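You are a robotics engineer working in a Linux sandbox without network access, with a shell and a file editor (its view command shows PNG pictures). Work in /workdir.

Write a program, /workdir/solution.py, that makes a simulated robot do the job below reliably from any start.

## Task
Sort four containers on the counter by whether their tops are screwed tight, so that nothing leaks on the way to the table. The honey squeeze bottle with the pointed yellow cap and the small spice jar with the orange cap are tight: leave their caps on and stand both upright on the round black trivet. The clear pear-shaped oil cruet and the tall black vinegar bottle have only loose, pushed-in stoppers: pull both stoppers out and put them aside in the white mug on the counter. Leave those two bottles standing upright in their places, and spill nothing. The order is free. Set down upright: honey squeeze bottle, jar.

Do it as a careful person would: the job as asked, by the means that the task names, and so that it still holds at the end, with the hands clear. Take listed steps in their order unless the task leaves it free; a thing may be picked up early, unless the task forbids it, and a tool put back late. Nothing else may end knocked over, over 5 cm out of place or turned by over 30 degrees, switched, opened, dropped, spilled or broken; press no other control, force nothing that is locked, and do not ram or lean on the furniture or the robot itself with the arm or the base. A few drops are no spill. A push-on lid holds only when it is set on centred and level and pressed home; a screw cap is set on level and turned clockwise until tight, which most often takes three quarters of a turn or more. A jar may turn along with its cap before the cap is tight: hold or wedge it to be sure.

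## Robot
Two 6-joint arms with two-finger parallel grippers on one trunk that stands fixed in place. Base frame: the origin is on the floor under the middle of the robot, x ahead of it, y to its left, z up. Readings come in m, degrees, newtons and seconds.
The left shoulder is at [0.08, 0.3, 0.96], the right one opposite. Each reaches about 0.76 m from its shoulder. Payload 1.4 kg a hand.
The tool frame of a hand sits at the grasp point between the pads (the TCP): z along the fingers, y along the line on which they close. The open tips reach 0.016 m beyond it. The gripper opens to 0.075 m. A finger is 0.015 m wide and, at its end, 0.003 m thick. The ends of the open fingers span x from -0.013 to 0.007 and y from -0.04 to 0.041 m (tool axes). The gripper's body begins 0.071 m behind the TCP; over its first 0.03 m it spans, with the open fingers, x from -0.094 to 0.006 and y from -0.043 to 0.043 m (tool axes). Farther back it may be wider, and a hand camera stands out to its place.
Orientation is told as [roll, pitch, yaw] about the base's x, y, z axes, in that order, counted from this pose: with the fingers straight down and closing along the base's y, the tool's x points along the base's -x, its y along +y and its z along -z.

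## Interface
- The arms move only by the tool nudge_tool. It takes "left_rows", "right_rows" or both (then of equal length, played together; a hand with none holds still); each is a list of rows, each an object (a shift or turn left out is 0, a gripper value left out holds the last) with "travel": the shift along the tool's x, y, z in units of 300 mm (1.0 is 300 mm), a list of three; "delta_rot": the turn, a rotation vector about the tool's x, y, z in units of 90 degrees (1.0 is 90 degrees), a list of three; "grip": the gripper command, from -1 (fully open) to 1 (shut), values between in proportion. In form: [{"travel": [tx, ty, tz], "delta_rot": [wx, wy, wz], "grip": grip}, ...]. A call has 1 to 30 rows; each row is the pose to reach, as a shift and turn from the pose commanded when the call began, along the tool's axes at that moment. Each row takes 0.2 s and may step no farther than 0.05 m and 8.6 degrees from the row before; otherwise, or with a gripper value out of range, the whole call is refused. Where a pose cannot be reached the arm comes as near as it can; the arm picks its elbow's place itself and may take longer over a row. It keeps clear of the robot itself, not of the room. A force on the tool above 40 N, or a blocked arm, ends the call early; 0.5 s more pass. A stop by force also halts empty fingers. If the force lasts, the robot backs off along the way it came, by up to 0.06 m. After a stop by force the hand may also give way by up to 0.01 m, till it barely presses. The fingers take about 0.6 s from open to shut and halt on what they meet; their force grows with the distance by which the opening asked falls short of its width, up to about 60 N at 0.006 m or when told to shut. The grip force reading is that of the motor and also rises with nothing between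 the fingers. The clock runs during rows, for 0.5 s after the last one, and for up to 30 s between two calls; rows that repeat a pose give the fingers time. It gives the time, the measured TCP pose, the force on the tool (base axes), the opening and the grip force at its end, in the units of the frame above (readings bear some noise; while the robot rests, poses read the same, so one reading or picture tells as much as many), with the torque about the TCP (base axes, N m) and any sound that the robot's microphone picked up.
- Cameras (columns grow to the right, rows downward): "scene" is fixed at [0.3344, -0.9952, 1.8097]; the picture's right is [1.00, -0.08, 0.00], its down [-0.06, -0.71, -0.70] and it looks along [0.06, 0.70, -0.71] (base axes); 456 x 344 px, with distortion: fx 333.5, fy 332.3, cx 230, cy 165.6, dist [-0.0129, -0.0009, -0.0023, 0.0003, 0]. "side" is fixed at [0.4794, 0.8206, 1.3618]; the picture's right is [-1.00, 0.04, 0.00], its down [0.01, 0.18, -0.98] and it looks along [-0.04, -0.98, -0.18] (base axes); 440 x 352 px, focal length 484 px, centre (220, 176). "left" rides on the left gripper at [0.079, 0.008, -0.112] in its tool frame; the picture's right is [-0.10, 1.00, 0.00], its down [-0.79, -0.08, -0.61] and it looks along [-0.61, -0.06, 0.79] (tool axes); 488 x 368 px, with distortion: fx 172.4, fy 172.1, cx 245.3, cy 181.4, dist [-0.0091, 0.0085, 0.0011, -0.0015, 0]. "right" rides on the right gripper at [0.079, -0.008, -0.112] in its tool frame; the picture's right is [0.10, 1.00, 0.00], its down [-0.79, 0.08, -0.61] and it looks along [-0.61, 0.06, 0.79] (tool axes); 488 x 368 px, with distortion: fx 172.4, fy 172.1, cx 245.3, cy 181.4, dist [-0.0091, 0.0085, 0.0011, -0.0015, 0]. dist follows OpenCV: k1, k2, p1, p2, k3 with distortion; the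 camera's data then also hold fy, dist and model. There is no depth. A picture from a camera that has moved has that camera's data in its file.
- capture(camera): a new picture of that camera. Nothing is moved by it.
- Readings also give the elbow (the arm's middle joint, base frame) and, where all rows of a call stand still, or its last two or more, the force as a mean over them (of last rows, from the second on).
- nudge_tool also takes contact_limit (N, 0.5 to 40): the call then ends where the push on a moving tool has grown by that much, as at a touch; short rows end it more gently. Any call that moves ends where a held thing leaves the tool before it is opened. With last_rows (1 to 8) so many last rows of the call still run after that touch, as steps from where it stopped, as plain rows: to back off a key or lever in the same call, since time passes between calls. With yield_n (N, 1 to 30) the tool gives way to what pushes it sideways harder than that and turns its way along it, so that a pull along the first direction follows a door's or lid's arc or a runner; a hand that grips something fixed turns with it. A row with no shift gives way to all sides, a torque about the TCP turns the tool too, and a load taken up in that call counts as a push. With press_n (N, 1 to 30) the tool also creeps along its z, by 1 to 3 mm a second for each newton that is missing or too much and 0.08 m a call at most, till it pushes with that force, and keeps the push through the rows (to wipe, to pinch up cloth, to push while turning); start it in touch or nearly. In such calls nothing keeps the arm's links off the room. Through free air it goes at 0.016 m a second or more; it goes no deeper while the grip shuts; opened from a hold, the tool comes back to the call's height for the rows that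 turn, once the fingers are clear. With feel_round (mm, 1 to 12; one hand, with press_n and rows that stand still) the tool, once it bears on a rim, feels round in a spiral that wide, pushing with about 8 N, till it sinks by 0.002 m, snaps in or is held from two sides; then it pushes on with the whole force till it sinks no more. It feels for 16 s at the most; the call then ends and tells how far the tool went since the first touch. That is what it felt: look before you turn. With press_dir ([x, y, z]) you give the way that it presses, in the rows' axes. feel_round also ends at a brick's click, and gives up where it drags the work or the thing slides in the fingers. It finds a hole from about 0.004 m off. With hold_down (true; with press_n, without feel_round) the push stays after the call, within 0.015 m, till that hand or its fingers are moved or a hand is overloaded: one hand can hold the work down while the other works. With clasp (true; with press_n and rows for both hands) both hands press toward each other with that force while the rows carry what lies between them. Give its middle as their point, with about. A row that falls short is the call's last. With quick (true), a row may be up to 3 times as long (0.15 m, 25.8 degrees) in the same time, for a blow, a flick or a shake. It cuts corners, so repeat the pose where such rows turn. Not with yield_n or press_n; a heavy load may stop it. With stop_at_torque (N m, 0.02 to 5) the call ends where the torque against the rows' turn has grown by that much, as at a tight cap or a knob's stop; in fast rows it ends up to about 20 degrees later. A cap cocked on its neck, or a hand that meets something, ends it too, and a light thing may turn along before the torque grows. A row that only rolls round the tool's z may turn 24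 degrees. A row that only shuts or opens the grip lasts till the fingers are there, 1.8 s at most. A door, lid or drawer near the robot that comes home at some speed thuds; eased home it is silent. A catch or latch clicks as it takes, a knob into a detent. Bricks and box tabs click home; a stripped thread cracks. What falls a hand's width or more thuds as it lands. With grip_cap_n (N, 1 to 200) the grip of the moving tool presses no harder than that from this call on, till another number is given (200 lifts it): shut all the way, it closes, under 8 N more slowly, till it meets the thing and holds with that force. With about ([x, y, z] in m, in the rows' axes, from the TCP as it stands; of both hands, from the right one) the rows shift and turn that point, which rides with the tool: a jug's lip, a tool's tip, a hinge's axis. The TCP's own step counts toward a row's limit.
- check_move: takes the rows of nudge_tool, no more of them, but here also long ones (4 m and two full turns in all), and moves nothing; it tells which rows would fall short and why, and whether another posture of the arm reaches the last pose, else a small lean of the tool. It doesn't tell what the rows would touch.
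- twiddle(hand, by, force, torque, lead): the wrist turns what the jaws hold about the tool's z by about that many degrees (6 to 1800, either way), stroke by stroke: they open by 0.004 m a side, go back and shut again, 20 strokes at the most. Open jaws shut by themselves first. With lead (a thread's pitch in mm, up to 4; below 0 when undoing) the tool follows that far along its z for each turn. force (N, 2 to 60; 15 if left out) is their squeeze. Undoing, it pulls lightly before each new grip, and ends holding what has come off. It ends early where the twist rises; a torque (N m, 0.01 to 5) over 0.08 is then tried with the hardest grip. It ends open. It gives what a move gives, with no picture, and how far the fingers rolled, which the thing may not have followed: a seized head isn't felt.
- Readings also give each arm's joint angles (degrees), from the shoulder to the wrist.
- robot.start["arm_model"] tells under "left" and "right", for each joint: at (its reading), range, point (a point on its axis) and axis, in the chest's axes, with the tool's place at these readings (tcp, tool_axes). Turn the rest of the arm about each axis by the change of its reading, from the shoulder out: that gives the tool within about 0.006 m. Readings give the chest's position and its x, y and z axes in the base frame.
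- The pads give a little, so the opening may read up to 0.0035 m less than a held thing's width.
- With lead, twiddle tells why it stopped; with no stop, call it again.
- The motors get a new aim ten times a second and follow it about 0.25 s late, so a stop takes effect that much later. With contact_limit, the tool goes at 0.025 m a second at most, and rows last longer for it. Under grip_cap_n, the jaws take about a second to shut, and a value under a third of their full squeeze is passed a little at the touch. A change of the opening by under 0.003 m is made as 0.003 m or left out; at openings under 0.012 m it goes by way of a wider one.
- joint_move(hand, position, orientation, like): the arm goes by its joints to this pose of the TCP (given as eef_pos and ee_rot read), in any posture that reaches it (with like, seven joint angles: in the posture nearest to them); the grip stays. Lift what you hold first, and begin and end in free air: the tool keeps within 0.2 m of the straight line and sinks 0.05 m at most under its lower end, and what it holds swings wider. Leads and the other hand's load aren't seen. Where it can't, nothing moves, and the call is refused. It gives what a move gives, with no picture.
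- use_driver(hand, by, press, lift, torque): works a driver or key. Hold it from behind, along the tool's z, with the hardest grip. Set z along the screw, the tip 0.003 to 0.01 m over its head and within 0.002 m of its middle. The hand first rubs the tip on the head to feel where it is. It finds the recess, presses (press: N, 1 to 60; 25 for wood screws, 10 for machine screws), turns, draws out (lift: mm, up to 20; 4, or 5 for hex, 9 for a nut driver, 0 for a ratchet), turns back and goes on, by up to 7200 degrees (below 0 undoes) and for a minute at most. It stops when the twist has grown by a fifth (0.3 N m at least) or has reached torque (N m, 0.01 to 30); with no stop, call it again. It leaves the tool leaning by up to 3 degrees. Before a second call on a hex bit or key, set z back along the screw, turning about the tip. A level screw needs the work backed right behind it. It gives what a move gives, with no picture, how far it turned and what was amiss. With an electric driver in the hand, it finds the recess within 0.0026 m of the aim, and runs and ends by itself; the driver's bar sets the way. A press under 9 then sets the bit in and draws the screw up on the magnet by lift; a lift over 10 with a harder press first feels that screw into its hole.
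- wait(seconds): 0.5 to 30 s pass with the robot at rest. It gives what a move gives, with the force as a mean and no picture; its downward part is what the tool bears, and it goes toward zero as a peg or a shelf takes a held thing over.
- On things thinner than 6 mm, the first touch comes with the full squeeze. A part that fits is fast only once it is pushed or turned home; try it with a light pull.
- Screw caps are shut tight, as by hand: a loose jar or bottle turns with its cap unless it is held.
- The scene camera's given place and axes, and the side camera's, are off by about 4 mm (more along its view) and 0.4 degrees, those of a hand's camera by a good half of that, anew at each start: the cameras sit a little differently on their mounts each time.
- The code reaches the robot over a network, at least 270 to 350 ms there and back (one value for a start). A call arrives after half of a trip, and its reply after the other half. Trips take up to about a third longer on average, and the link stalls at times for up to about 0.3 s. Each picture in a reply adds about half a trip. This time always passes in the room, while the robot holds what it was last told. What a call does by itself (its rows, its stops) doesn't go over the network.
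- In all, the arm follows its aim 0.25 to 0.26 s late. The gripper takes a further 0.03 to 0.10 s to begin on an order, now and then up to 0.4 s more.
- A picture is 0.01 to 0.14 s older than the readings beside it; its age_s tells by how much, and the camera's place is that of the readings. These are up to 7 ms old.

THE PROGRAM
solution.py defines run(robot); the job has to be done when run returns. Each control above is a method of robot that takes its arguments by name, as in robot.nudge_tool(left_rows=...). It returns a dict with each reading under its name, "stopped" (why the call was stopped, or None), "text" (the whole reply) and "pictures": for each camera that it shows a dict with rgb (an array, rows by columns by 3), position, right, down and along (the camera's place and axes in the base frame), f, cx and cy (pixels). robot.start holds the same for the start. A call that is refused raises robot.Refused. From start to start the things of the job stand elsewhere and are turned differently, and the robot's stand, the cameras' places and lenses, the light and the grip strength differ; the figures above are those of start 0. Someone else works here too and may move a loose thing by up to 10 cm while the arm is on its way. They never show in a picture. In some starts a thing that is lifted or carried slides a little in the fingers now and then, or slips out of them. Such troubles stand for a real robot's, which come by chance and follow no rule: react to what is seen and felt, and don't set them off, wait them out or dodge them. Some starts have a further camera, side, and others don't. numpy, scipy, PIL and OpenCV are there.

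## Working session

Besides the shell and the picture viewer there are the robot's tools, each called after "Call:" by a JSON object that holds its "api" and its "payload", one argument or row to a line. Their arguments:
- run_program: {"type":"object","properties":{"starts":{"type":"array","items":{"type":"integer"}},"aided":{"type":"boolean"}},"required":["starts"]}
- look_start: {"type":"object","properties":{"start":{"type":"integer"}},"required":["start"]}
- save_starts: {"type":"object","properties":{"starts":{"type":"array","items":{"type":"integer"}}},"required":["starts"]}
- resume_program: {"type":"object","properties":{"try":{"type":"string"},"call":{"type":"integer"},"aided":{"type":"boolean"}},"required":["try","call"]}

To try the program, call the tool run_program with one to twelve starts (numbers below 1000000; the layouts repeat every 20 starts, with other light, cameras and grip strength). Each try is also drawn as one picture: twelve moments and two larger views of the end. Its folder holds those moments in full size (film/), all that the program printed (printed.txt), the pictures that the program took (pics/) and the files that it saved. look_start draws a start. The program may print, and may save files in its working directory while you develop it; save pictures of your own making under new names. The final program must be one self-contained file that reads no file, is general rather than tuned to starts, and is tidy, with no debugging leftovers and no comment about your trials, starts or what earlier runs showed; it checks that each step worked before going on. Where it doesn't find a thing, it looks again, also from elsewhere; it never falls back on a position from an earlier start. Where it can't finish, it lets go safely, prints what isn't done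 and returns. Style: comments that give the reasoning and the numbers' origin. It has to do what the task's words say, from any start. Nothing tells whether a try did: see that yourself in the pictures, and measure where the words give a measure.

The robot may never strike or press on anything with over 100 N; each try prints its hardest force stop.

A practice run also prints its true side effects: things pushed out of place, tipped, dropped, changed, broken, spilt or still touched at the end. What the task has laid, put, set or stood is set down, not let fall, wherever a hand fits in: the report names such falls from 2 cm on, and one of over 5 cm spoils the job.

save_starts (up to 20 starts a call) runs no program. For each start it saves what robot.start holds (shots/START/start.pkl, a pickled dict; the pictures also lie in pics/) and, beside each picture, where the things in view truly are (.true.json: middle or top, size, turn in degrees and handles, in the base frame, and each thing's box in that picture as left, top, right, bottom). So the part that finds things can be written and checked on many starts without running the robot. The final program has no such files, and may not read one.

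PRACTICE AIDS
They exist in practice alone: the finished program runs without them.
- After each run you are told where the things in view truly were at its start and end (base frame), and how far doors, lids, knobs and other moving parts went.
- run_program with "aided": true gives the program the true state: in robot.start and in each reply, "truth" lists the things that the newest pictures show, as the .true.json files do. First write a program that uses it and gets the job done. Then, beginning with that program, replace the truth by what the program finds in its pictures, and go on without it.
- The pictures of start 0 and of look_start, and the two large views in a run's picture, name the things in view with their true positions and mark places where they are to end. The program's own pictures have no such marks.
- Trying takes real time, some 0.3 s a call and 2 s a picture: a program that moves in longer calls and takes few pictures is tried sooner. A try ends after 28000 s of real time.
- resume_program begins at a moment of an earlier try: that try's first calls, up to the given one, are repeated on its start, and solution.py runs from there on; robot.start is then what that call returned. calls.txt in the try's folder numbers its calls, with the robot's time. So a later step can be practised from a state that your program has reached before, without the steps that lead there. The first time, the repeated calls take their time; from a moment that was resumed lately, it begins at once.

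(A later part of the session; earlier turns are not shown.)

```bash
cd /workdir; ls; wc -l src/*; cat dev/mk.sh; cat src/a_head.py src/b_things.py
```

```text
dev
pics
runs
shots
solution.py
src
start0
   65 src/a_head.py
  138 src/b_things.py
  153 src/c_arm.py
  198 src/d_view.py
  217 src/e_room.py
  364 src/f_plan.py
 1135 total
#!/bin/bash
cd /workdir; cat src/[a-y]_*.py > ${1:-dev/sol.py}
"""Stands the honey bottle and the spice jar on the trivet, and puts the stoppers of
the oil cruet and the vinegar bottle into the mug.

The things are found by laying their outlines and colours over the pictures of all
cameras. The same pictures calibrate the arms, whose readings are some degrees off.
Each hand looks again just before it grips or lets go. A stopper sits tighter than
its bottle weighs, so one hand holds the bottle down while the other one pulls.

Units are metres, degrees and newtons, in the base frame, unless a name says otherwise.
"""
from contextlib import contextmanager
from dataclasses import dataclass, field
from functools import lru_cache

import cv2
import numpy as np
from scipy.ndimage import maximum_filter
from scipy.optimize import least_squares
from scipy.sparse import csr_matrix
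from scipy.sparse.csgraph import dijkstra
from scipy.spatial import cKDTree
from scipy.spatial.transform import Rotation

MM = 0.001
UP = np.array([0.0, 0.0, 1.0])
COUNTER = 0.93  # height of the worktop


def turn(axis, degrees):
    """Rotation matrices about x, y or z (axis 0, 1, 2), one for each angle."""
    angle = np.radians(np.asarray(degrees, float))
    i, j = (axis + 1) % 3, (axis + 2) % 3
    m = np.zeros(angle.shape + (3, 3))
    m[..., axis, axis] = 1
    m[..., i, i] = m[..., j, j] = np.cos(angle)
    m[..., j, i] = np.sin(angle)
    m[..., i, j] = -np.sin(angle)
    return m


def from_vector(degrees):
    return Rotation.from_rotvec(degrees, degrees=True).as_matrix()


def to_vector(matrix):
    return Rotation.from_matrix(matrix).as_rotvec(degrees=True)


def transposed(matrix):
    return np.swapaxes(matrix, -1, -2)


def grid(*axes):
    """All combinations of the given values, one in each row."""
    return np.stack(np.meshgrid(*axes, indexing="ij"), -1).reshape(-1, len(axes))


def span(low, high, step):
    return np.arange(low, high + step / 2, step)


def norm(vectors):
    return np.linalg.norm(vectors, axis=-1)


# ---------------------------------------------------------------------------- things

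# Colours are (log brightness, log red/green, log green/blue) less those of the worktop
# in the same picture, which takes out exposure and colour cast: (mean, spread).
COLOURS = {
    "orange": ((0.35, 0.49, 0.74), (0.6, 0.09, 0.20)),
    "yellow": ((0.50, 0.16, 0.85), (0.5, 0.08, 0.25)),
    "amber": ((0.30, 0.05, 0.01), (0.2, 0.06, 0.08)),
    "oil": ((0.12, 0.07, 0.30), (0.4, 0.08, 0.15)),
    "black": ((-0.85, -0.04, -0.06), (0.35, 0.08, 0.10)),
    "slate": ((-0.40, -0.08, -0.12), (0.35, 0.05, 0.06)),
    "white": ((0.95, -0.06, -0.03), (0.4, 0.05, 0.07)),
    "iron": ((-0.30, -0.07, -0.11), (0.3, 0.05, 0.06)),
    "wood": ((0.20, 0.45, 0.85), (0.9, 0.20, 0.35)),
}


@dataclass
class Part:
    """A round piece of a thing. Sizes are measured in calibrated pictures, in mm."""
    profile: tuple  # (radius, height above the thing's foot), from the bottom up
    colour: str = None
    rims: tuple = ()  # which ends of the profile show as an edge: 0 bottom, -1 top

    def __post_init__(self):
        self.profile = np.array(self.profile, float) * MM


@dataclass(eq=False)
class Thing:
    name: str
    body: list
    stopper: list = field(default_factory=list)  # its parts, while it sits in the neck
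    holds: np.ndarray = None  # see side_holds
    squeeze: float = 0.0
    hollow: float = 0.0  # inner radius
    foot: np.ndarray = None  # middle of the underside; None while that is unknown
    stand: int = 0  # counts the places where it has stood
    handle: float = None  # the direction in which a handle stands out

    @property
    def parts(self):
        return self.body + self.stopper

    @property
    def radius(self):
        return max(part.profile[:, 0].max() for part in self.parts)

    @property
    def height(self):
        return max(part.profile[:, 1].max() for part in self.parts)

    @property
    def profile(self):
        return np.vstack([part.profile for part in self.parts])

    def width(self, height):
        """What the fingers meet: their pads reach from 7 mm under the TCP to 13 mm over it."""
        radii, heights = self.profile.T
        return 2 * np.interp(height + span(-0.007, 0.013, MM), heights, radii).max()

    def balls(self, low=0.0):
        """Its surface from a height upward, as rings of small balls about its foot."""
        radii, heights = self.profile.T
        z, angle = grid(np.linspace(low, self.height, 12), np.radians(span(0, 315, 45))).T
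        r = np.interp(z + 1e-6, heights, radii)
        return np.c_[r * np.cos(angle), r * np.sin(angle), z, np.full(len(z), MM)]

    def distance(self, points):
        """From points to its surface, negative inside; points are taken from its foot."""
        table = distance_table(tuple(map(tuple, self.profile)), self.hollow)
        row = np.clip(points[..., 2] / MM + 100.5, 0, 599).astype(int)
        column = np.minimum(norm(points[..., :2]) / MM + 0.5, 249).astype(int)
        distance = table[row, column]
        if self.handle is not None:
            for ball in HANDLE @ turn(2, self.handle).T:
                distance = np.minimum(distance, norm(points - ball) - 0.010)
        return distance


HANDLE = np.array([(46, 0, 84), (60, 0, 82), (67, 0, 67), (65, 0, 50), (57, 0, 36),
                   (46, 0, 28)]) * MM  # the middle line of the mug's handle


@lru_cache
def distance_table(profile, hollow):
    """Distances to a round thing in 1 mm steps of height (from -0.1 m) and radius."""
    corners = np.array([(0, 0), *profile, (0, profile[-1][1])]) / MM + (0, 100)
    solid = cv2.fillPoly(np.zeros((600, 250), np.uint8), [corners.round().astype(np.int32)], 1)
    solid[110:, :round(hollow / MM)] = 0
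    outside, inside = (cv2.distanceTransform(s, cv2.DIST_L2, 0) for s in (1 - solid, solid))
    return (outside - inside) * MM


def side_holds(heights, pitches):
    """Rows of (height of the TCP, how far it goes past the axis, pitch, price).

    The price is in metres of clearance: the first height and a deep grip hold best, and
    the fingertips serve only for what is out of reach otherwise.
    """
    holds = grid(heights, (0.006, -0.001, -0.007), pitches)
    return np.c_[holds, 0.15 * (holds[:, 0] - heights[0]) + 0.8 * (0.006 - holds[:, 1])]


def make_things():
    """The things of the job, the ones that are easiest to see first."""
    # The hand's camera hangs 0.1 m under a level hand, so a low grip needs a steep hand,
    # which doesn't reach as far. The bottles are held 0.11 m under their stoppers, which
    # leaves room for the other hand.
    any_pitch, level = (0, 5, 10, 15, 22, 30, 38, 46), (0, 6, 12)
    return {
        "mug": Thing("mug", [Part([(39, 0), (34, 85), (35.5, 102)], "white", (0, -1))],
                     hollow=0.029),
        "jar": Thing("spice jar", [
            Part([(21.5, 0), (21.5, 78)], None, (0,)),
            Part([(19.5, 85), (19.5, 103)], "orange", (0, -1))],
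            holds=side_holds((0.058, 0.090, 0.097), any_pitch), squeeze=25),
        "honey": Thing("honey bottle", [
            Part([(24.5, 0), (24.5, 97), (12, 121)], "amber", (0,)),
            Part([(13.5, 121), (13.5, 137)], "yellow", (0,)),
            Part([(10, 137), (6, 169)], "yellow", (-1,))],
            holds=side_holds((0.070, 0.086, 0.126), any_pitch), squeeze=15),  # it is soft
        "vinegar": Thing("vinegar bottle", [
            Part([(24.5, 0), (24.5, 162), (20, 175)], "black", (0,)),
            Part([(20, 175), (10.5, 195), (10.5, 252)], "black")], [
            Part([(13.8, 252), (13.8, 268)], "slate", (0, -1)),
            Part([(3.5, 268), (3.5, 305)])],
            holds=side_holds((0.140,), level), squeeze=45),
        "trivet": Thing("trivet", [Part([(90, 0), (90, 18)], "iron", (0, -1))]),
        "cruet": Thing("oil cruet", [
            Part([(22, 0), (28, 10), (35, 25), (38, 42), (35.5, 60)], "oil", (0,)),
            Part([(35.5, 60), (30.5, 80), (22, 110), (14, 140), (11.5, 155), (11.5, 224)])], [
            Part([(13, 224), (13, 238)], "slate", (0, -1)),
            Part([(3.5, 238), (3.5, 283)])],
            holds=side_holds((0.115,), level), squeeze=45),
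    }
```

```bash
cd /workdir; cat src/c_arm.py src/d_view.py
```

```text
# ------------------------------------------------------------------------------ arms

# Link lengths and joint ranges are those of robot.start["arm_model"]. The joints are
# counted so that both arms share the same formulas.
UPPER_ARM = 0.264
FOREARM = np.array([0.245, 0.0, 0.06])
WRIST = 0.074
WRIST_TO_TCP = np.array([0.044, 0.0, 0.1664])  # in the tool's axes
LEVEL_TOOL = np.array([[0.0, 0, 1], [0, 1, 0], [-1, 0, 0]])  # fingers ahead, camera below
DOWN_TOOL = np.diag([-1.0, 1, -1])  # the pose from which ee_rot is counted
# The elbow is straight at 14 degrees; the arm follows rows only some degrees short of it.
JOINT_LOW = np.array([-140, -80, 24, -85, -80, -110])
JOINT_HIGH = np.array([140, 110, 165, 85, 80, 110])
STIFFNESS = np.array([80, 80, 80, 10, 10, 10])  # N m/rad, from the sag under known loads

# How far an arm may truly be from its readings (standard deviations): offsets of the six
# joints, shift and tilt of its base, shift and turn of its camera on the mount.
ARM_SPREAD = np.r_[0.8, 0.8, 1.0, 3.5, 2.5, 4.0, [0.006] * 3, 0.3, 0.8, 0.3,
                   [0.002] * 3, [0.25] * 3]
HAND_DOWN = np.array([0.0, 20, 80, 80, 0, 0])  # about where the read TCP is the true one


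def forward(side, joints):
    """TCP, tool axes, and the places of shoulder, elbow and the two wrist joints."""
    q = np.moveaxis(np.asarray(joints, float), -1, 0)
    axes = turn(2, q[0])
    shoulder = np.array([0.06, 0.3 * side, 0.96]) + axes @ [0.02, 0, 0]
    axes = axes @ turn(1, q[1])
    elbow = shoulder + axes @ [0, 0, UPPER_ARM]
    axes = axes @ turn(1, q[2] - 90)
    wrist = elbow + axes @ FOREARM
    axes = axes @ turn(1, q[3])
    swivel = wrist + axes @ [WRIST, 0, 0]
    axes = axes @ turn(2, q[4]) @ turn(0, q[5]) @ LEVEL_TOOL
    return swivel + axes @ WRIST_TO_TCP, axes, np.stack([shoulder, elbow, wrist, swivel], -2)


def inverse(side, tcp, axes):
    """Joints for a pose, with the elbow up; NaN where the arm is too short."""
    x, y, z = np.moveaxis(tcp - axes @ WRIST_TO_TCP - [0.06, 0.3 * side, 0.96], -1, 0)
    base = np.degrees(np.arctan2(y, x))
    rest = turn(2, -base) @ axes @ LEVEL_TOOL.T
    swivel = np.degrees(np.arcsin(np.clip(rest[..., 1, 0], -1, 1)))
    dip = np.arctan2(-rest[..., 2, 0], rest[..., 0, 0])
    rest = turn(2, -swivel) @ turn(1, -np.degrees(dip)) @ rest
    roll = np.degrees(np.arctan2(rest[..., 2, 1], rest[..., 1, 1]))
    out, high = np.hypot(x, y) - 0.02 - WRIST * np.cos(dip), z + WRIST * np.sin(dip)
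    a, b = UPPER_ARM, norm(FOREARM)
    cosine = (out ** 2 + high ** 2 - a * a - b * b) / (2 * a * b)
    bend = np.arccos(np.where(abs(cosine) < 1, cosine, np.nan))
    shoulder = np.arctan2(out, high) - np.arctan2(b * np.sin(bend), a + b * np.cos(bend))
    elbow = bend + np.arctan2(FOREARM[2], FOREARM[0])
    pitches = np.degrees([shoulder, elbow, dip - shoulder - elbow + np.pi / 2])
    return np.stack([base, *pitches, swivel, roll], -1)


def tool_axes(pose):
    """A pose is (x, y, z, yaw, pitch): the fingers close level and point down by pitch."""
    return turn(2, pose[..., 3]) @ turn(1, pose[..., 4]) @ LEVEL_TOOL


def hand_balls(opening):
    """The hand as groups of balls (x, y, z, radius) in the tool's axes; each is convex.

    The sizes are the ones given for the gripper, filled in from pictures of it.
    """
    def block(xs, ys, zs, radius):
        points = grid(xs, ys, zs)
        return np.c_[points, np.full(len(points), radius)] * MM

    half = opening / MM / 2
    groups = []
    for s in (-1, 1):
        # A finger is a wedge: 3 mm thick at its tip, 25 mm thick and 60 mm tall at its root.
        groups.append(np.vstack([
            block([-10, 4], [s * (half + 2)], [12], 4),
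            block([-14, 3], [s * (half + 5)], [-3], 6),
            block([-22, 1], [s * (half + 8)], [-20], 9),
            block([-38, -20, -3], [s * (half + 12)], [-40, -60], 13)]))
    wide = max(half + 15, 33)
    groups.append(block([-84, -57, -30, -3], np.linspace(-wide, wide, 5), [-72], 10))  # slides
    groups.append(block([-80, -44, -8], [-29, 0, 29], [-86], 14))  # rail
    groups.append(block([-44], [0], [-110, -138, -166, -195], 33))  # motor
    groups.append(block([-75, -105], [0], [-160, -195], 32))  # wrist motor
    groups.append(block([10, 35, 60], [0], [-127], 10))  # camera stalk
    groups.append(block([86], [0], [-124], 15))  # camera
    return groups


class Arm:
    """One arm: what it reads, what it was told, and where it truly is."""

    def __init__(self, name, side):
        self.name, self.side = name, side
        self.error = np.zeros(len(ARM_SPREAD))
        self.joints = self.opening = self.command = None
        self.load = None  # the balls of what it holds, in the tool's axes

    def read(self, reply):
        q = reply[self.name + "_joint angles"]
        s = self.side
        self.joints = np.array([-s * q[0], q[1], q[3], q[4], s * (q[5] - 90), -s * q[6]])
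        turned = Rotation.from_euler("xyz", reply[self.name + "_ee_rot"], degrees=True)
        self.measured = np.array(reply[self.name + "_eef_pos"]), turned.as_matrix() @ DOWN_TOOL
        self.opening = reply[self.name + "_opening"]

    def mount(self, error):
        """Turn and shift that take the arm's nominal base to its true one."""
        tilt = from_vector(error[9:12])
        read, off = forward(self.side, [HAND_DOWN, HAND_DOWN + error[:6]])[0]
        return tilt, read + error[6:9] - tilt @ off

    def place(self, joints, error=None):
        """The true TCP, tool axes and joint places at these joint readings."""
        error = self.error if error is None else error
        tilt, shift = self.mount(error)
        tcp, axes, links = forward(self.side, joints + error[:6])
        return tcp @ tilt.T + shift, tilt @ axes, links @ tilt.T + shift

    def solve(self, pose):
        """The joint readings that truly give this pose; NaN where there are none."""
        tilt, shift = self.mount(self.error)
        q = inverse(self.side, (pose[..., :3] - shift) @ tilt, tilt.T @ tool_axes(pose))
        q -= self.error[:6]
        return np.where(np.all((q >= JOINT_LOW) & (q <= JOINT_HIGH), -1)[..., None], q, np.nan)

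    def pose(self, joints=None):
        tcp, axes, _ = self.place(self.joints if joints is None else joints)
        x, y, z = axes[:, 2]
        return np.r_[tcp, np.degrees([np.arctan2(y, x), np.arctan2(-z, np.hypot(x, y))])]

    def braced(self, joints, force):
        """The joints to ask for so that the soft arm stays at these and lifts with force."""
        steps = np.asarray(joints)[..., None, :] + 0.5 * np.eye(6)
        rise = forward(self.side, steps)[0][..., 2] - forward(self.side, steps - np.eye(6))[0][..., 2]
        return joints + np.degrees(np.degrees(rise) * force / STIFFNESS)

    def balls(self, joints, opening, load=None):
        """The arm as groups of balls in the base frame, for any number of postures."""
        tcp, axes, links = self.place(joints)
        groups = []
        for group in hand_balls(opening) + ([] if load is None else [load]):
            centres = tcp[..., None, :] + group[:, :3] @ transposed(axes)
            radii = np.broadcast_to(group[:, 3:], centres.shape[:-1] + (1,))
            groups.append(np.concatenate([centres, radii], -1))
        for i, radii in enumerate([[50, 42, 42, 42, 55], [55, 50, 45, 42, 40, 40, 42], [42, 40]]):
            share = np.linspace(0, 1, len(radii))[:, None]
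            centres = links[..., i, None, :] * (1 - share) + links[..., i + 1, None, :] * share
            radii = np.broadcast_to(np.array(radii)[:, None] * MM, centres.shape[:-1] + (1,))
            groups.append(np.concatenate([centres, radii], -1))
        return groups


# -------------------------------------------------------------------------- pictures

# A fixed camera's error: shift across and along its view, turn (as given with the robot).
CAMERA_SPREAD = np.array([0.003, 0.003, 0.010, 0.25, 0.25, 0.25])


def outline(parts, eye):
    """How a round thing shows to an eye at (distance, 0, height) from its foot.

    Returns points on its edges with their directions, and for each coloured part
    points on it and points just beside it.
    """
    distance, _, eye_height = eye
    points, directions, patches = [], [], []

    def ring(radius, angle, height):
        return np.stack(np.broadcast_arrays(
            radius * np.cos(angle), radius * np.sin(angle), height), -1).reshape(-1, 3)

    for part in parts:
        radii, heights = part.profile.T
        flat = radii[0] > 2 * np.ptp(heights)
        count = int(np.clip(np.ptp(heights) / 0.010, 4, 12))
        z = heights[0] + np.ptp(heights) * (np.arange(count) + 0.5) / count
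        r = np.interp(z, heights, radii)
        slope = (np.interp(z + MM, heights, radii) - np.interp(z - MM, heights, radii)) / (2 * MM)
        # The line of sight grazes the surface where its normal is square to that line.
        graze = np.arccos(np.clip((r - slope * (z - eye_height)) / distance, -0.9, 0.9))
        for angle in () if flat else (graze, -graze):
            points.append(ring(r, angle, z))
            directions.append(ring(slope, angle, 1.0))
        for end in part.rims:
            radius, height = part.profile[end]
            angle = np.linspace(-1.2, 1.2, int(np.clip(radius / 0.004, 3, 14)))
            if end and eye_height > height:  # from above, the far half is the outline
                angle = np.r_[angle + np.pi, angle] if radius > 0.03 else angle + np.pi
            points.append(ring(radius, angle, height))
            directions.append(ring(1.0, angle + np.pi / 2, 0.0))
        if part.colour and flat:
            around = np.linspace(0, 2 * np.pi, 18, endpoint=False)
            patches.append((part.colour, ring(radii[0] * np.c_[[0.5, 0.9]], around, heights[-1]),
                            ring(radii[0] + 0.02, around, 0.0)))
        elif part.colour:
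            r, z, graze = r[::2], z[::2], graze[::2]
            patches.append((part.colour, ring(r, graze * np.c_[[-0.4, 0, 0.4]], z),
                            ring(r + 0.006, graze * np.c_[[-1, 1]], z)))
    return np.vstack(points), np.vstack(directions), patches


class View:
    """A picture, prepared for matching, with the best known pose of its camera."""

    def __init__(self, camera, picture, arms):
        self.camera = camera
        self.arm = arms.get(camera)
        self.postures = [(arm, arm.joints, arm.opening, arm.load) for arm in arms.values()]
        self.focal = np.array([picture["f"], picture.get("fy", picture["f"])])
        self.centre = np.array([picture["cx"], picture["cy"]])
        self.distortion = np.array(picture.get("dist", np.zeros(5)), float)
        self.rgb = picture["rgb"]
        self.eye = np.array(picture["position"], float)
        self.axes = np.array([picture["right"], picture["down"], picture["along"]], float).T
        self.given = self.eye, self.axes
        self.key = camera  # views with the same key show the room from the same place
        if self.arm:
            self.joints = self.arm.joints
            self.key = camera, tuple((self.joints / 6).round())
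            tcp, axes, _ = forward(self.arm.side, self.joints)
            self.on_tool = axes.T @ (self.eye - tcp), axes.T @ self.axes
        self.lines = self.worktop = self.arm_depth = None
        self.likeness = {}

        log = np.log(cv2.GaussianBlur(self.rgb.astype(np.float32), (0, 0), 0.6) + 12)
        self.colour = np.dstack([log.mean(2), log[..., 0] - log[..., 1], log[..., 1] - log[..., 2]])
        gx, gy = (cv2.Scharr(self.colour, -1, *order) / 32 for order in ((1, 0), (0, 1)))
        xx, yy, xy = (gx * gx).sum(2), (gy * gy).sum(2), (gx * gy).sum(2)
        strength = np.sqrt(xx + yy) + 1e-6
        # Edges count by their direction and by how they stand out from their surroundings,
        # so faint glass weighs nearly as much as a white mug; 0.04 is above the grain.
        scale = strength * (0.5 * strength + 0.5 * cv2.dilate(strength, np.ones((5, 5))) + 0.04)
        self.edges = np.dstack([(xx - yy) / scale, 2 * xy / scale])

    def project(self, points):
        """Column, row and depth of points in the base frame."""
        x, y, depth = np.moveaxis(((points - self.eye) @ self.axes).astype(np.float32), -1, 0)
        near = np.maximum(depth, 0.01)
        x, y = np.clip(x / near, -3, 3), np.clip(y / near, -3, 3)
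        k1, k2, p1, p2 = self.distortion[:4].tolist()
        r2 = np.minimum(x * x + y * y, 4)
        gain = 1 + r2 * (k1 + k2 * r2) + 2 * (p1 * y + p2 * x)
        (fx, fy), (cx, cy) = self.focal.tolist(), self.centre.tolist()
        return fx * (x * gain + p2 * r2) + cx, fy * (y * gain + p1 * r2) + cy, depth

    def cover(self, depth, balls):
        """Draws a convex group of balls into a depth picture."""
        corners = grid([-1, 1], [-0.41, 0.41], [0])
        corners = np.vstack([corners, corners[:, [1, 0, 2]]]) @ self.axes.T
        u, v, z = self.project(balls[:, None, :3] + balls[:, 3, None, None] * corners)
        ahead = z > 0.025
        if ahead.any():
            hull = cv2.convexHull(np.c_[u[ahead], v[ahead]].round().astype(np.int32))
            mask = cv2.fillConvexPoly(np.zeros(depth.shape, np.uint8), hull, 1) > 0
            depth[mask] = np.minimum(depth[mask], z[ahead].mean())

    def hide_arms(self):
        self.arm_depth = np.full(self.rgb.shape[:2], 9, np.float32)
        for arm, joints, opening, _ in self.postures:
            for group in arm.balls(joints, opening):
                self.cover(self.arm_depth, group)
        if self.arm:  # the camera's own fingers hide what stands between them, too
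            self.arm_depth[self.arm_depth < 0.14] = 0

    def depth_with(self, things):
        """The depth of whatever may stand in front of a thing that is looked for."""
        depth = self.arm_depth.copy()
        for thing in things:
            for part in thing.parts if thing.height > 0.03 and thing.foot is not None else ():
                radii, heights = part.profile.T
                heights = np.clip(heights, heights[0] + radii[0] / 2, heights[-1] - radii[-1] / 2)
                self.cover(depth, np.c_[thing.foot + np.outer(heights, UP), radii])
        return depth

    def sample(self, image, points, depth):
        """An image's values at points of the room, and whether those are in sight."""
        u, v, z = self.project(points)
        free = cv2.remap(depth, u, v, cv2.INTER_NEAREST, borderValue=-9)
        return cv2.remap(image, u, v, cv2.INTER_LINEAR), (free > z - 0.02) & (z > 0.03)

    def like(self, colour):
        if colour not in self.likeness:
            mean, spread = COLOURS[colour]
            off = ((self.colour - self.worktop - mean) / spread).astype(np.float32)
            self.likeness[colour] = np.exp(-0.5 * (off * off).sum(2))
        return self.likeness[colour]

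    def match(self, parts, feet, depth):
        """For each of the feet: how well the thing shows there, and how much is in sight.

        Both are shares of the whole thing. Edges and colours count a half each.
        """
        away = self.eye - feet
        points, directions, patches = outline(
            parts, (np.median(norm(away[:, :2])), 0, np.median(away[:, 2])))
        facing = transposed(turn(2, np.degrees(np.arctan2(away[:, 1], away[:, 0]))))
        on_edge = feet[:, None] + points @ facing
        edges, seen = self.sample(self.edges, on_edge, depth)
        u, v, _ = self.project(on_edge)
        u2, v2, _ = self.project(on_edge + MM * directions @ facing)
        du, dv = u2 - u, v2 - v
        along = (edges[..., 0] * (dv * dv - du * du) - edges[..., 1] * 2 * du * dv)
        score = (along / (du * du + dv * dv + 1e-9) * seen).mean(1)
        tint = np.zeros(len(feet))
        for colour, on, beside in patches:
            inside, seen_on = self.sample(self.like(colour), feet[:, None] + on @ facing, depth)
            outside, _ = self.sample(self.like(colour), feet[:, None] + beside @ facing, depth)
            tint += ((inside - outside.mean(1, keepdims=True)) * seen_on).mean(1) / len(patches)
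        return (score + tint) / 2, seen.mean(1)

    def level(self, doubt):
        """Turns the camera so that the straight edges in the picture run with the room.

        Cupboards and appliances stand square to the base frame, so each long edge lies in
        a plane with one of its axes. Doubt is how far the camera may be off, in degrees.
        """
        grey = (255 * (self.rgb.mean(2) / 255) ** 0.6).astype(np.uint8)
        ends = cv2.createLineSegmentDetector().detect(grey)[0]
        if ends is None:
            return
        ends = ends.reshape(-1, 2, 2).astype(float)
        length = norm(ends[:, 0] - ends[:, 1])
        column, row = ends.mean(1).astype(int).T
        room = cv2.erode(self.arm_depth, np.ones((9, 9)))[row, column] > 5
        ends, length = ends[room & (length > 14)], length[room & (length > 14)]
        if len(ends) < 15:
            return
        lens = np.array([[self.focal[0], 0, self.centre[0]], [0, self.focal[1], self.centre[1]],
                         [0, 0, 1]])
        rays = cv2.undistortPoints(ends.reshape(-1, 1, 2), lens, self.distortion).reshape(-1, 2, 2)
        rays = np.dstack([rays, np.ones((len(rays), 2))]) @ self.axes.T
        normals = np.cross(rays[:, 0], rays[:, 1])
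        normals /= norm(normals)[:, None]
        turns = from_vector(grid(*[span(-np.ceil(2.5 * doubt), 2.5 * doubt, 1.0)] * 3))
        misfit = np.degrees(abs(turns @ normals.T).min(1))
        best = turns[np.argmax(np.exp(-0.5 * (misfit / 0.8) ** 2) @ length)]
        spread = np.hypot(0.15, np.degrees(0.25 / length))  # a quarter pixel over the length
        for _ in range(12):
            turned = normals @ best.T
            axis = abs(turned).argmin(1)
            misfit = np.degrees(turned[np.arange(len(axis)), axis])
            weight = (spread * (1 + (misfit / spread / 1.5) ** 2)) ** -2.0
            slopes = np.cross(turned, np.eye(3)[axis])
            certainty = slopes.T @ (weight[:, None] * slopes) + np.eye(3) / doubt ** 2
            pull = slopes.T @ (weight * misfit) + to_vector(best) / doubt ** 2
            best = from_vector(-np.linalg.solve(certainty, pull)) @ best
        self.axes = best @ self.axes
        self.lines = self.axes, np.linalg.inv(certainty)
```

```bash
cd /workdir; cat src/e_room.py
```

```text
# -------------------------------------------------------------------------- the room

SHOWS = 0.22  # a thing matches with 0.3 to 0.7 where it stands, and with under 0.2 elsewhere


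@dataclass
class Sighting:
    """Where a point on a thing's axis lay in a camera's axes."""
    view: View
    thing: Thing
    stand: int
    height: float
    place: np.ndarray
    weights: np.ndarray  # takes an error of that place to standard deviations


class Room:
    """What is known about the things, the worktop and the cameras."""

    def __init__(self, arms):
        self.arms = arms
        self.things = make_things()
        self.camera_errors = {}  # of the fixed cameras
        self.worktop = {}  # its colour in each camera
        self.levelled = {}  # the views whose straight edges gave their turn
        self.sightings = {}
        self.places = {}  # (thing, stand) -> x, y
        self.edge = None  # x of the worktop's front edge

    def standing(self, but=()):
        return [t for t in self.things.values() if t.foot is not None and t not in but]

    def camera_poses(self, views, error=None):
        """Places and axes of one camera in these views, given its error."""
        arm = views[0].arm
        if arm is None:
            error = self.camera_errors[views[0].camera] if error is None else error
            eye, axes = views[0].given
            return (np.tile(eye + axes @ error[:3], (len(views), 1)),
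                    np.tile(from_vector(error[3:]) @ axes, (len(views), 1, 1)))
        error = arm.error if error is None else error
        tcp, axes, _ = arm.place(np.array([view.joints for view in views]), error)
        shifts = np.array([view.on_tool[0] for view in views]) + error[12:15]
        turns = from_vector(error[15:]) @ np.array([view.on_tool[1] for view in views])
        return tcp + np.einsum("nij,nj->ni", axes, shifts), axes @ turns

    def aim(self, view):
        """Gives a view the pose that the calibration holds for its camera."""
        view.eye, view.axes = (x[0] for x in self.camera_poses([view]))
        view.hide_arms()

    def add(self, view):
        if view.arm is None:
            self.camera_errors.setdefault(view.camera, np.zeros(6))
        known = view.arm is None or sum(v.arm is view.arm for v in self.levelled.values()) > 1
        self.aim(view)
        view.level(0.7 if known else 4.0)
        if view.lines:
            self.levelled[view.key] = view
        # The middle of the worktop is bare for the most part, so the median is its colour.
        middle = grid(span(0.52, 0.70, 0.01), span(-0.55, 0.3, 0.01), [COUNTER])
        colours, seen = view.sample(view.colour, middle[None], view.arm_depth)
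        if seen.mean() > 0.25 and view.eye[2] > COUNTER + 0.18:
            self.worktop[view.camera] = np.median(colours[seen], 0)
        view.worktop = self.worktop.get(view.camera)

    def calibrate(self):
        """Fits the errors of arms and cameras, and the things' places, to all that was seen."""
        cameras = {name: (arm.error, ARM_SPREAD) for name, arm in self.arms.items()}
        cameras.update({name: (e, CAMERA_SPREAD) for name, e in self.camera_errors.items()})
        stands = list({(s.thing, s.stand): None for s in self.sightings.values()})
        spread = np.concatenate([s for _, s in cameras.values()] + [[0.01] * 2 * len(stands)])
        guess = np.concatenate([e for e, _ in cameras.values()] + [self.places[s] for s in stands])
        cuts = np.cumsum([len(e) for e, _ in cameras.values()])

        # An arm's play and its sag differ from pose to pose by about 0.25 degrees.
        turns, sights = [], []
        for i, name in enumerate(cameras):
            views = [v for v in self.levelled.values() if v.camera == name]
            if views:
                play = np.eye(3) * (0.25 if name in self.arms else 0.05) ** 2
                turns.append((i, views, np.array([v.lines[0] for v in views]),
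                              np.array([whitening(v.lines[1] + play) for v in views])))
            seen = [s for s in self.sightings.values() if s.view.camera == name]
            if seen:
                sights.append((i, [s.view for s in seen],
                               [stands.index((s.thing, s.stand)) for s in seen],
                               *(np.array([getattr(s, item) for s in seen])
                                 for item in ("height", "place", "weights"))))

        def softened(weights, misfit):  # one false match must not drag the others along
            misfit = np.einsum("nij,nj->ni", weights, misfit)
            return (misfit / (1 + (misfit ** 2).sum(1, keepdims=True) / 6) ** 0.4).ravel()

        def misfits(scaled):
            *errors, places = np.split(scaled * spread, cuts)
            out = [scaled[:cuts[-1]], (scaled - guess / spread)[cuts[-1]:] / 10]
            for i, views, axes, weights in turns:
                fitted = self.camera_poses(views, errors[i])[1]
                out.append(softened(weights, to_vector(axes @ transposed(fitted))))
            for i, views, which, heights, seen_at, weights in sights:
                eyes, axes = self.camera_poses(views, errors[i])
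                rays = np.c_[places.reshape(-1, 2)[which], heights] - eyes
                out.append(softened(weights, np.einsum("nji,nj->ni", axes, rays) - seen_at))
            return np.concatenate(out)

        fit = least_squares(misfits, guess / spread, ftol=1e-3, max_nfev=15)
        *errors, places = np.split(fit.x * spread, cuts)
        for (error, _), fitted in zip(cameras.values(), errors):
            error[:] = fitted
        self.places.update(zip(stands, places.reshape(-1, 2)))
        for thing in self.standing():
            thing.foot = np.r_[self.places[thing, thing.stand], thing.foot[2]]

    def put(self, thing, foot):
        """Notes a new place of a thing; earlier sightings don't tell about this one."""
        thing.foot = np.array(foot, float)
        thing.stand += 1
        self.places[thing, thing.stand] = thing.foot[:2]

    @contextmanager
    def supposing(self, thing, foot):
        """Lets a plan see a thing at another place."""
        kept, thing.foot = thing.foot, foot
        try:
            yield
        finally:
            thing.foot = kept

    def support(self, thing, xy):
        """The height at which this thing would stand at these places."""
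        trivet = self.things["trivet"]
        if thing is trivet or trivet.foot is None:
            return np.full(xy.shape[:-1], COUNTER)
        return COUNTER + trivet.height * (norm(xy - trivet.foot[:2]) < trivet.radius)

    def measure(self, view, thing, foot, doubt, parts=None):
        """Fits a thing to one picture near a foot that may be off by doubt.

        Returns its foot, the covariance of that, the height of the middle of what is in
        sight, and how well it matches; or None if too little of it is in sight.
        """
        parts = parts or thing.parts
        depth = view.depth_with(self.standing(but=[thing]))
        heights = np.linspace(parts[0].profile[0, 1], parts[-1].profile[-1, 1], 12)
        seen = view.sample(view.edges, (foot + np.outer(heights, UP))[None], depth)[1][0]
        if seen.sum() < 3:
            return None
        height = heights[seen].mean()
        ray = foot + height * UP - view.eye
        reach = norm(ray)
        across = np.cross(ray, UP) / norm(ray[:2])
        pixel = reach / view.focal[0]
        # One step is a pixel across the line of sight, or 2 % of the distance along it.
        steps = np.array([pixel * across, pixel * np.cross(across, ray) / reach, 0.02 * ray])
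        limits = np.ceil(np.clip(doubt / norm(steps), 2, 20))
        trials = grid(*(span(-n, n, step) for n, step in zip(limits, (1, 1, limits[2] / 2))))
        score, _ = view.match(parts, foot + trials @ steps, depth)
        best = trials[np.argmax(score - 0.02 * ((trials / limits) ** 2).sum(1))]
        around = grid(span(-2.5, 2.5, 0.5), span(-2.5, 2.5, 0.5), span(-5, 5, 1))
        score, seen = view.match(parts, foot + (best + around) @ steps, depth)
        in_sight = seen[score.argmax()]
        if in_sight < 0.25:
            return None
        # The sharper the peak of the match, the surer the place. What an even spread over
        # the trials would give tells nothing, and is taken off.
        weight = np.exp((score - score.max()) / 0.012)
        sharp = np.cov(around.T, aweights=weight, ddof=0) + np.diag([0.1, 0.1, 0.5])
        values, vectors = np.linalg.eigh(np.linalg.inv(sharp) - np.linalg.inv(np.cov(around.T)))
        covariance = steps.T @ (vectors / np.maximum(values, 0.002)) @ vectors.T @ steps
        found = foot + (best + np.average(around, 0, weight)) @ steps
        return found, covariance, height, score.max() / in_sight

    def sight(self, views, things, doubt):
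        """Measures the things in the views and calibrates anew with that."""
        for view in views:
            for thing in things:
                result = self.measure(view, thing, thing.foot, doubt)
                if result and result[3] > SHOWS:
                    foot, covariance, height, _ = result
                    ray = foot + height * UP - view.eye
                    play = np.hypot(0.001, norm(ray) * (0.004 if view.arm else 0.001))
                    covariance = view.axes.T @ covariance @ view.axes + np.eye(3) * play ** 2
                    self.sightings[view.key, thing, thing.stand] = Sighting(
                        view, thing, thing.stand, thing.foot[2] + height, ray @ view.axes,
                        whitening(covariance))
        self.calibrate()
        for view in views:
            self.aim(view)

    def search(self, thing, views, xs, ys, slack):
        """How well the views together show a thing on a grid of places.

        Slack is the number of cells by which the views may disagree. Returns the feet,
        the mean match at each, and in how many views' worth it is in sight there.
        """
        places = grid(xs, ys)
        feet = np.c_[places, self.support(thing, places)]
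        others = self.standing(but=[thing])
        total, sight = np.zeros((2, len(feet)))
        for view in views:
            depth = view.depth_with(others)
            score, seen = np.hstack([view.match(thing.parts, some, depth)
                                     for some in np.array_split(feet, len(feet) // 2000 + 1)])
            total += maximum_filter(score.reshape(len(xs), -1), 2 * slack + 1).ravel()
            sight += seen
        match = total / (sight + 0.5)
        for other in others:
            if min(other.height, thing.height) > 0.03:
                match[norm(places - other.foot[:2]) < other.radius + thing.radius - 0.01] = 0
        return feet, match, sight


def whitening(covariance):
    return np.linalg.cholesky(np.linalg.inv(covariance)).T
```

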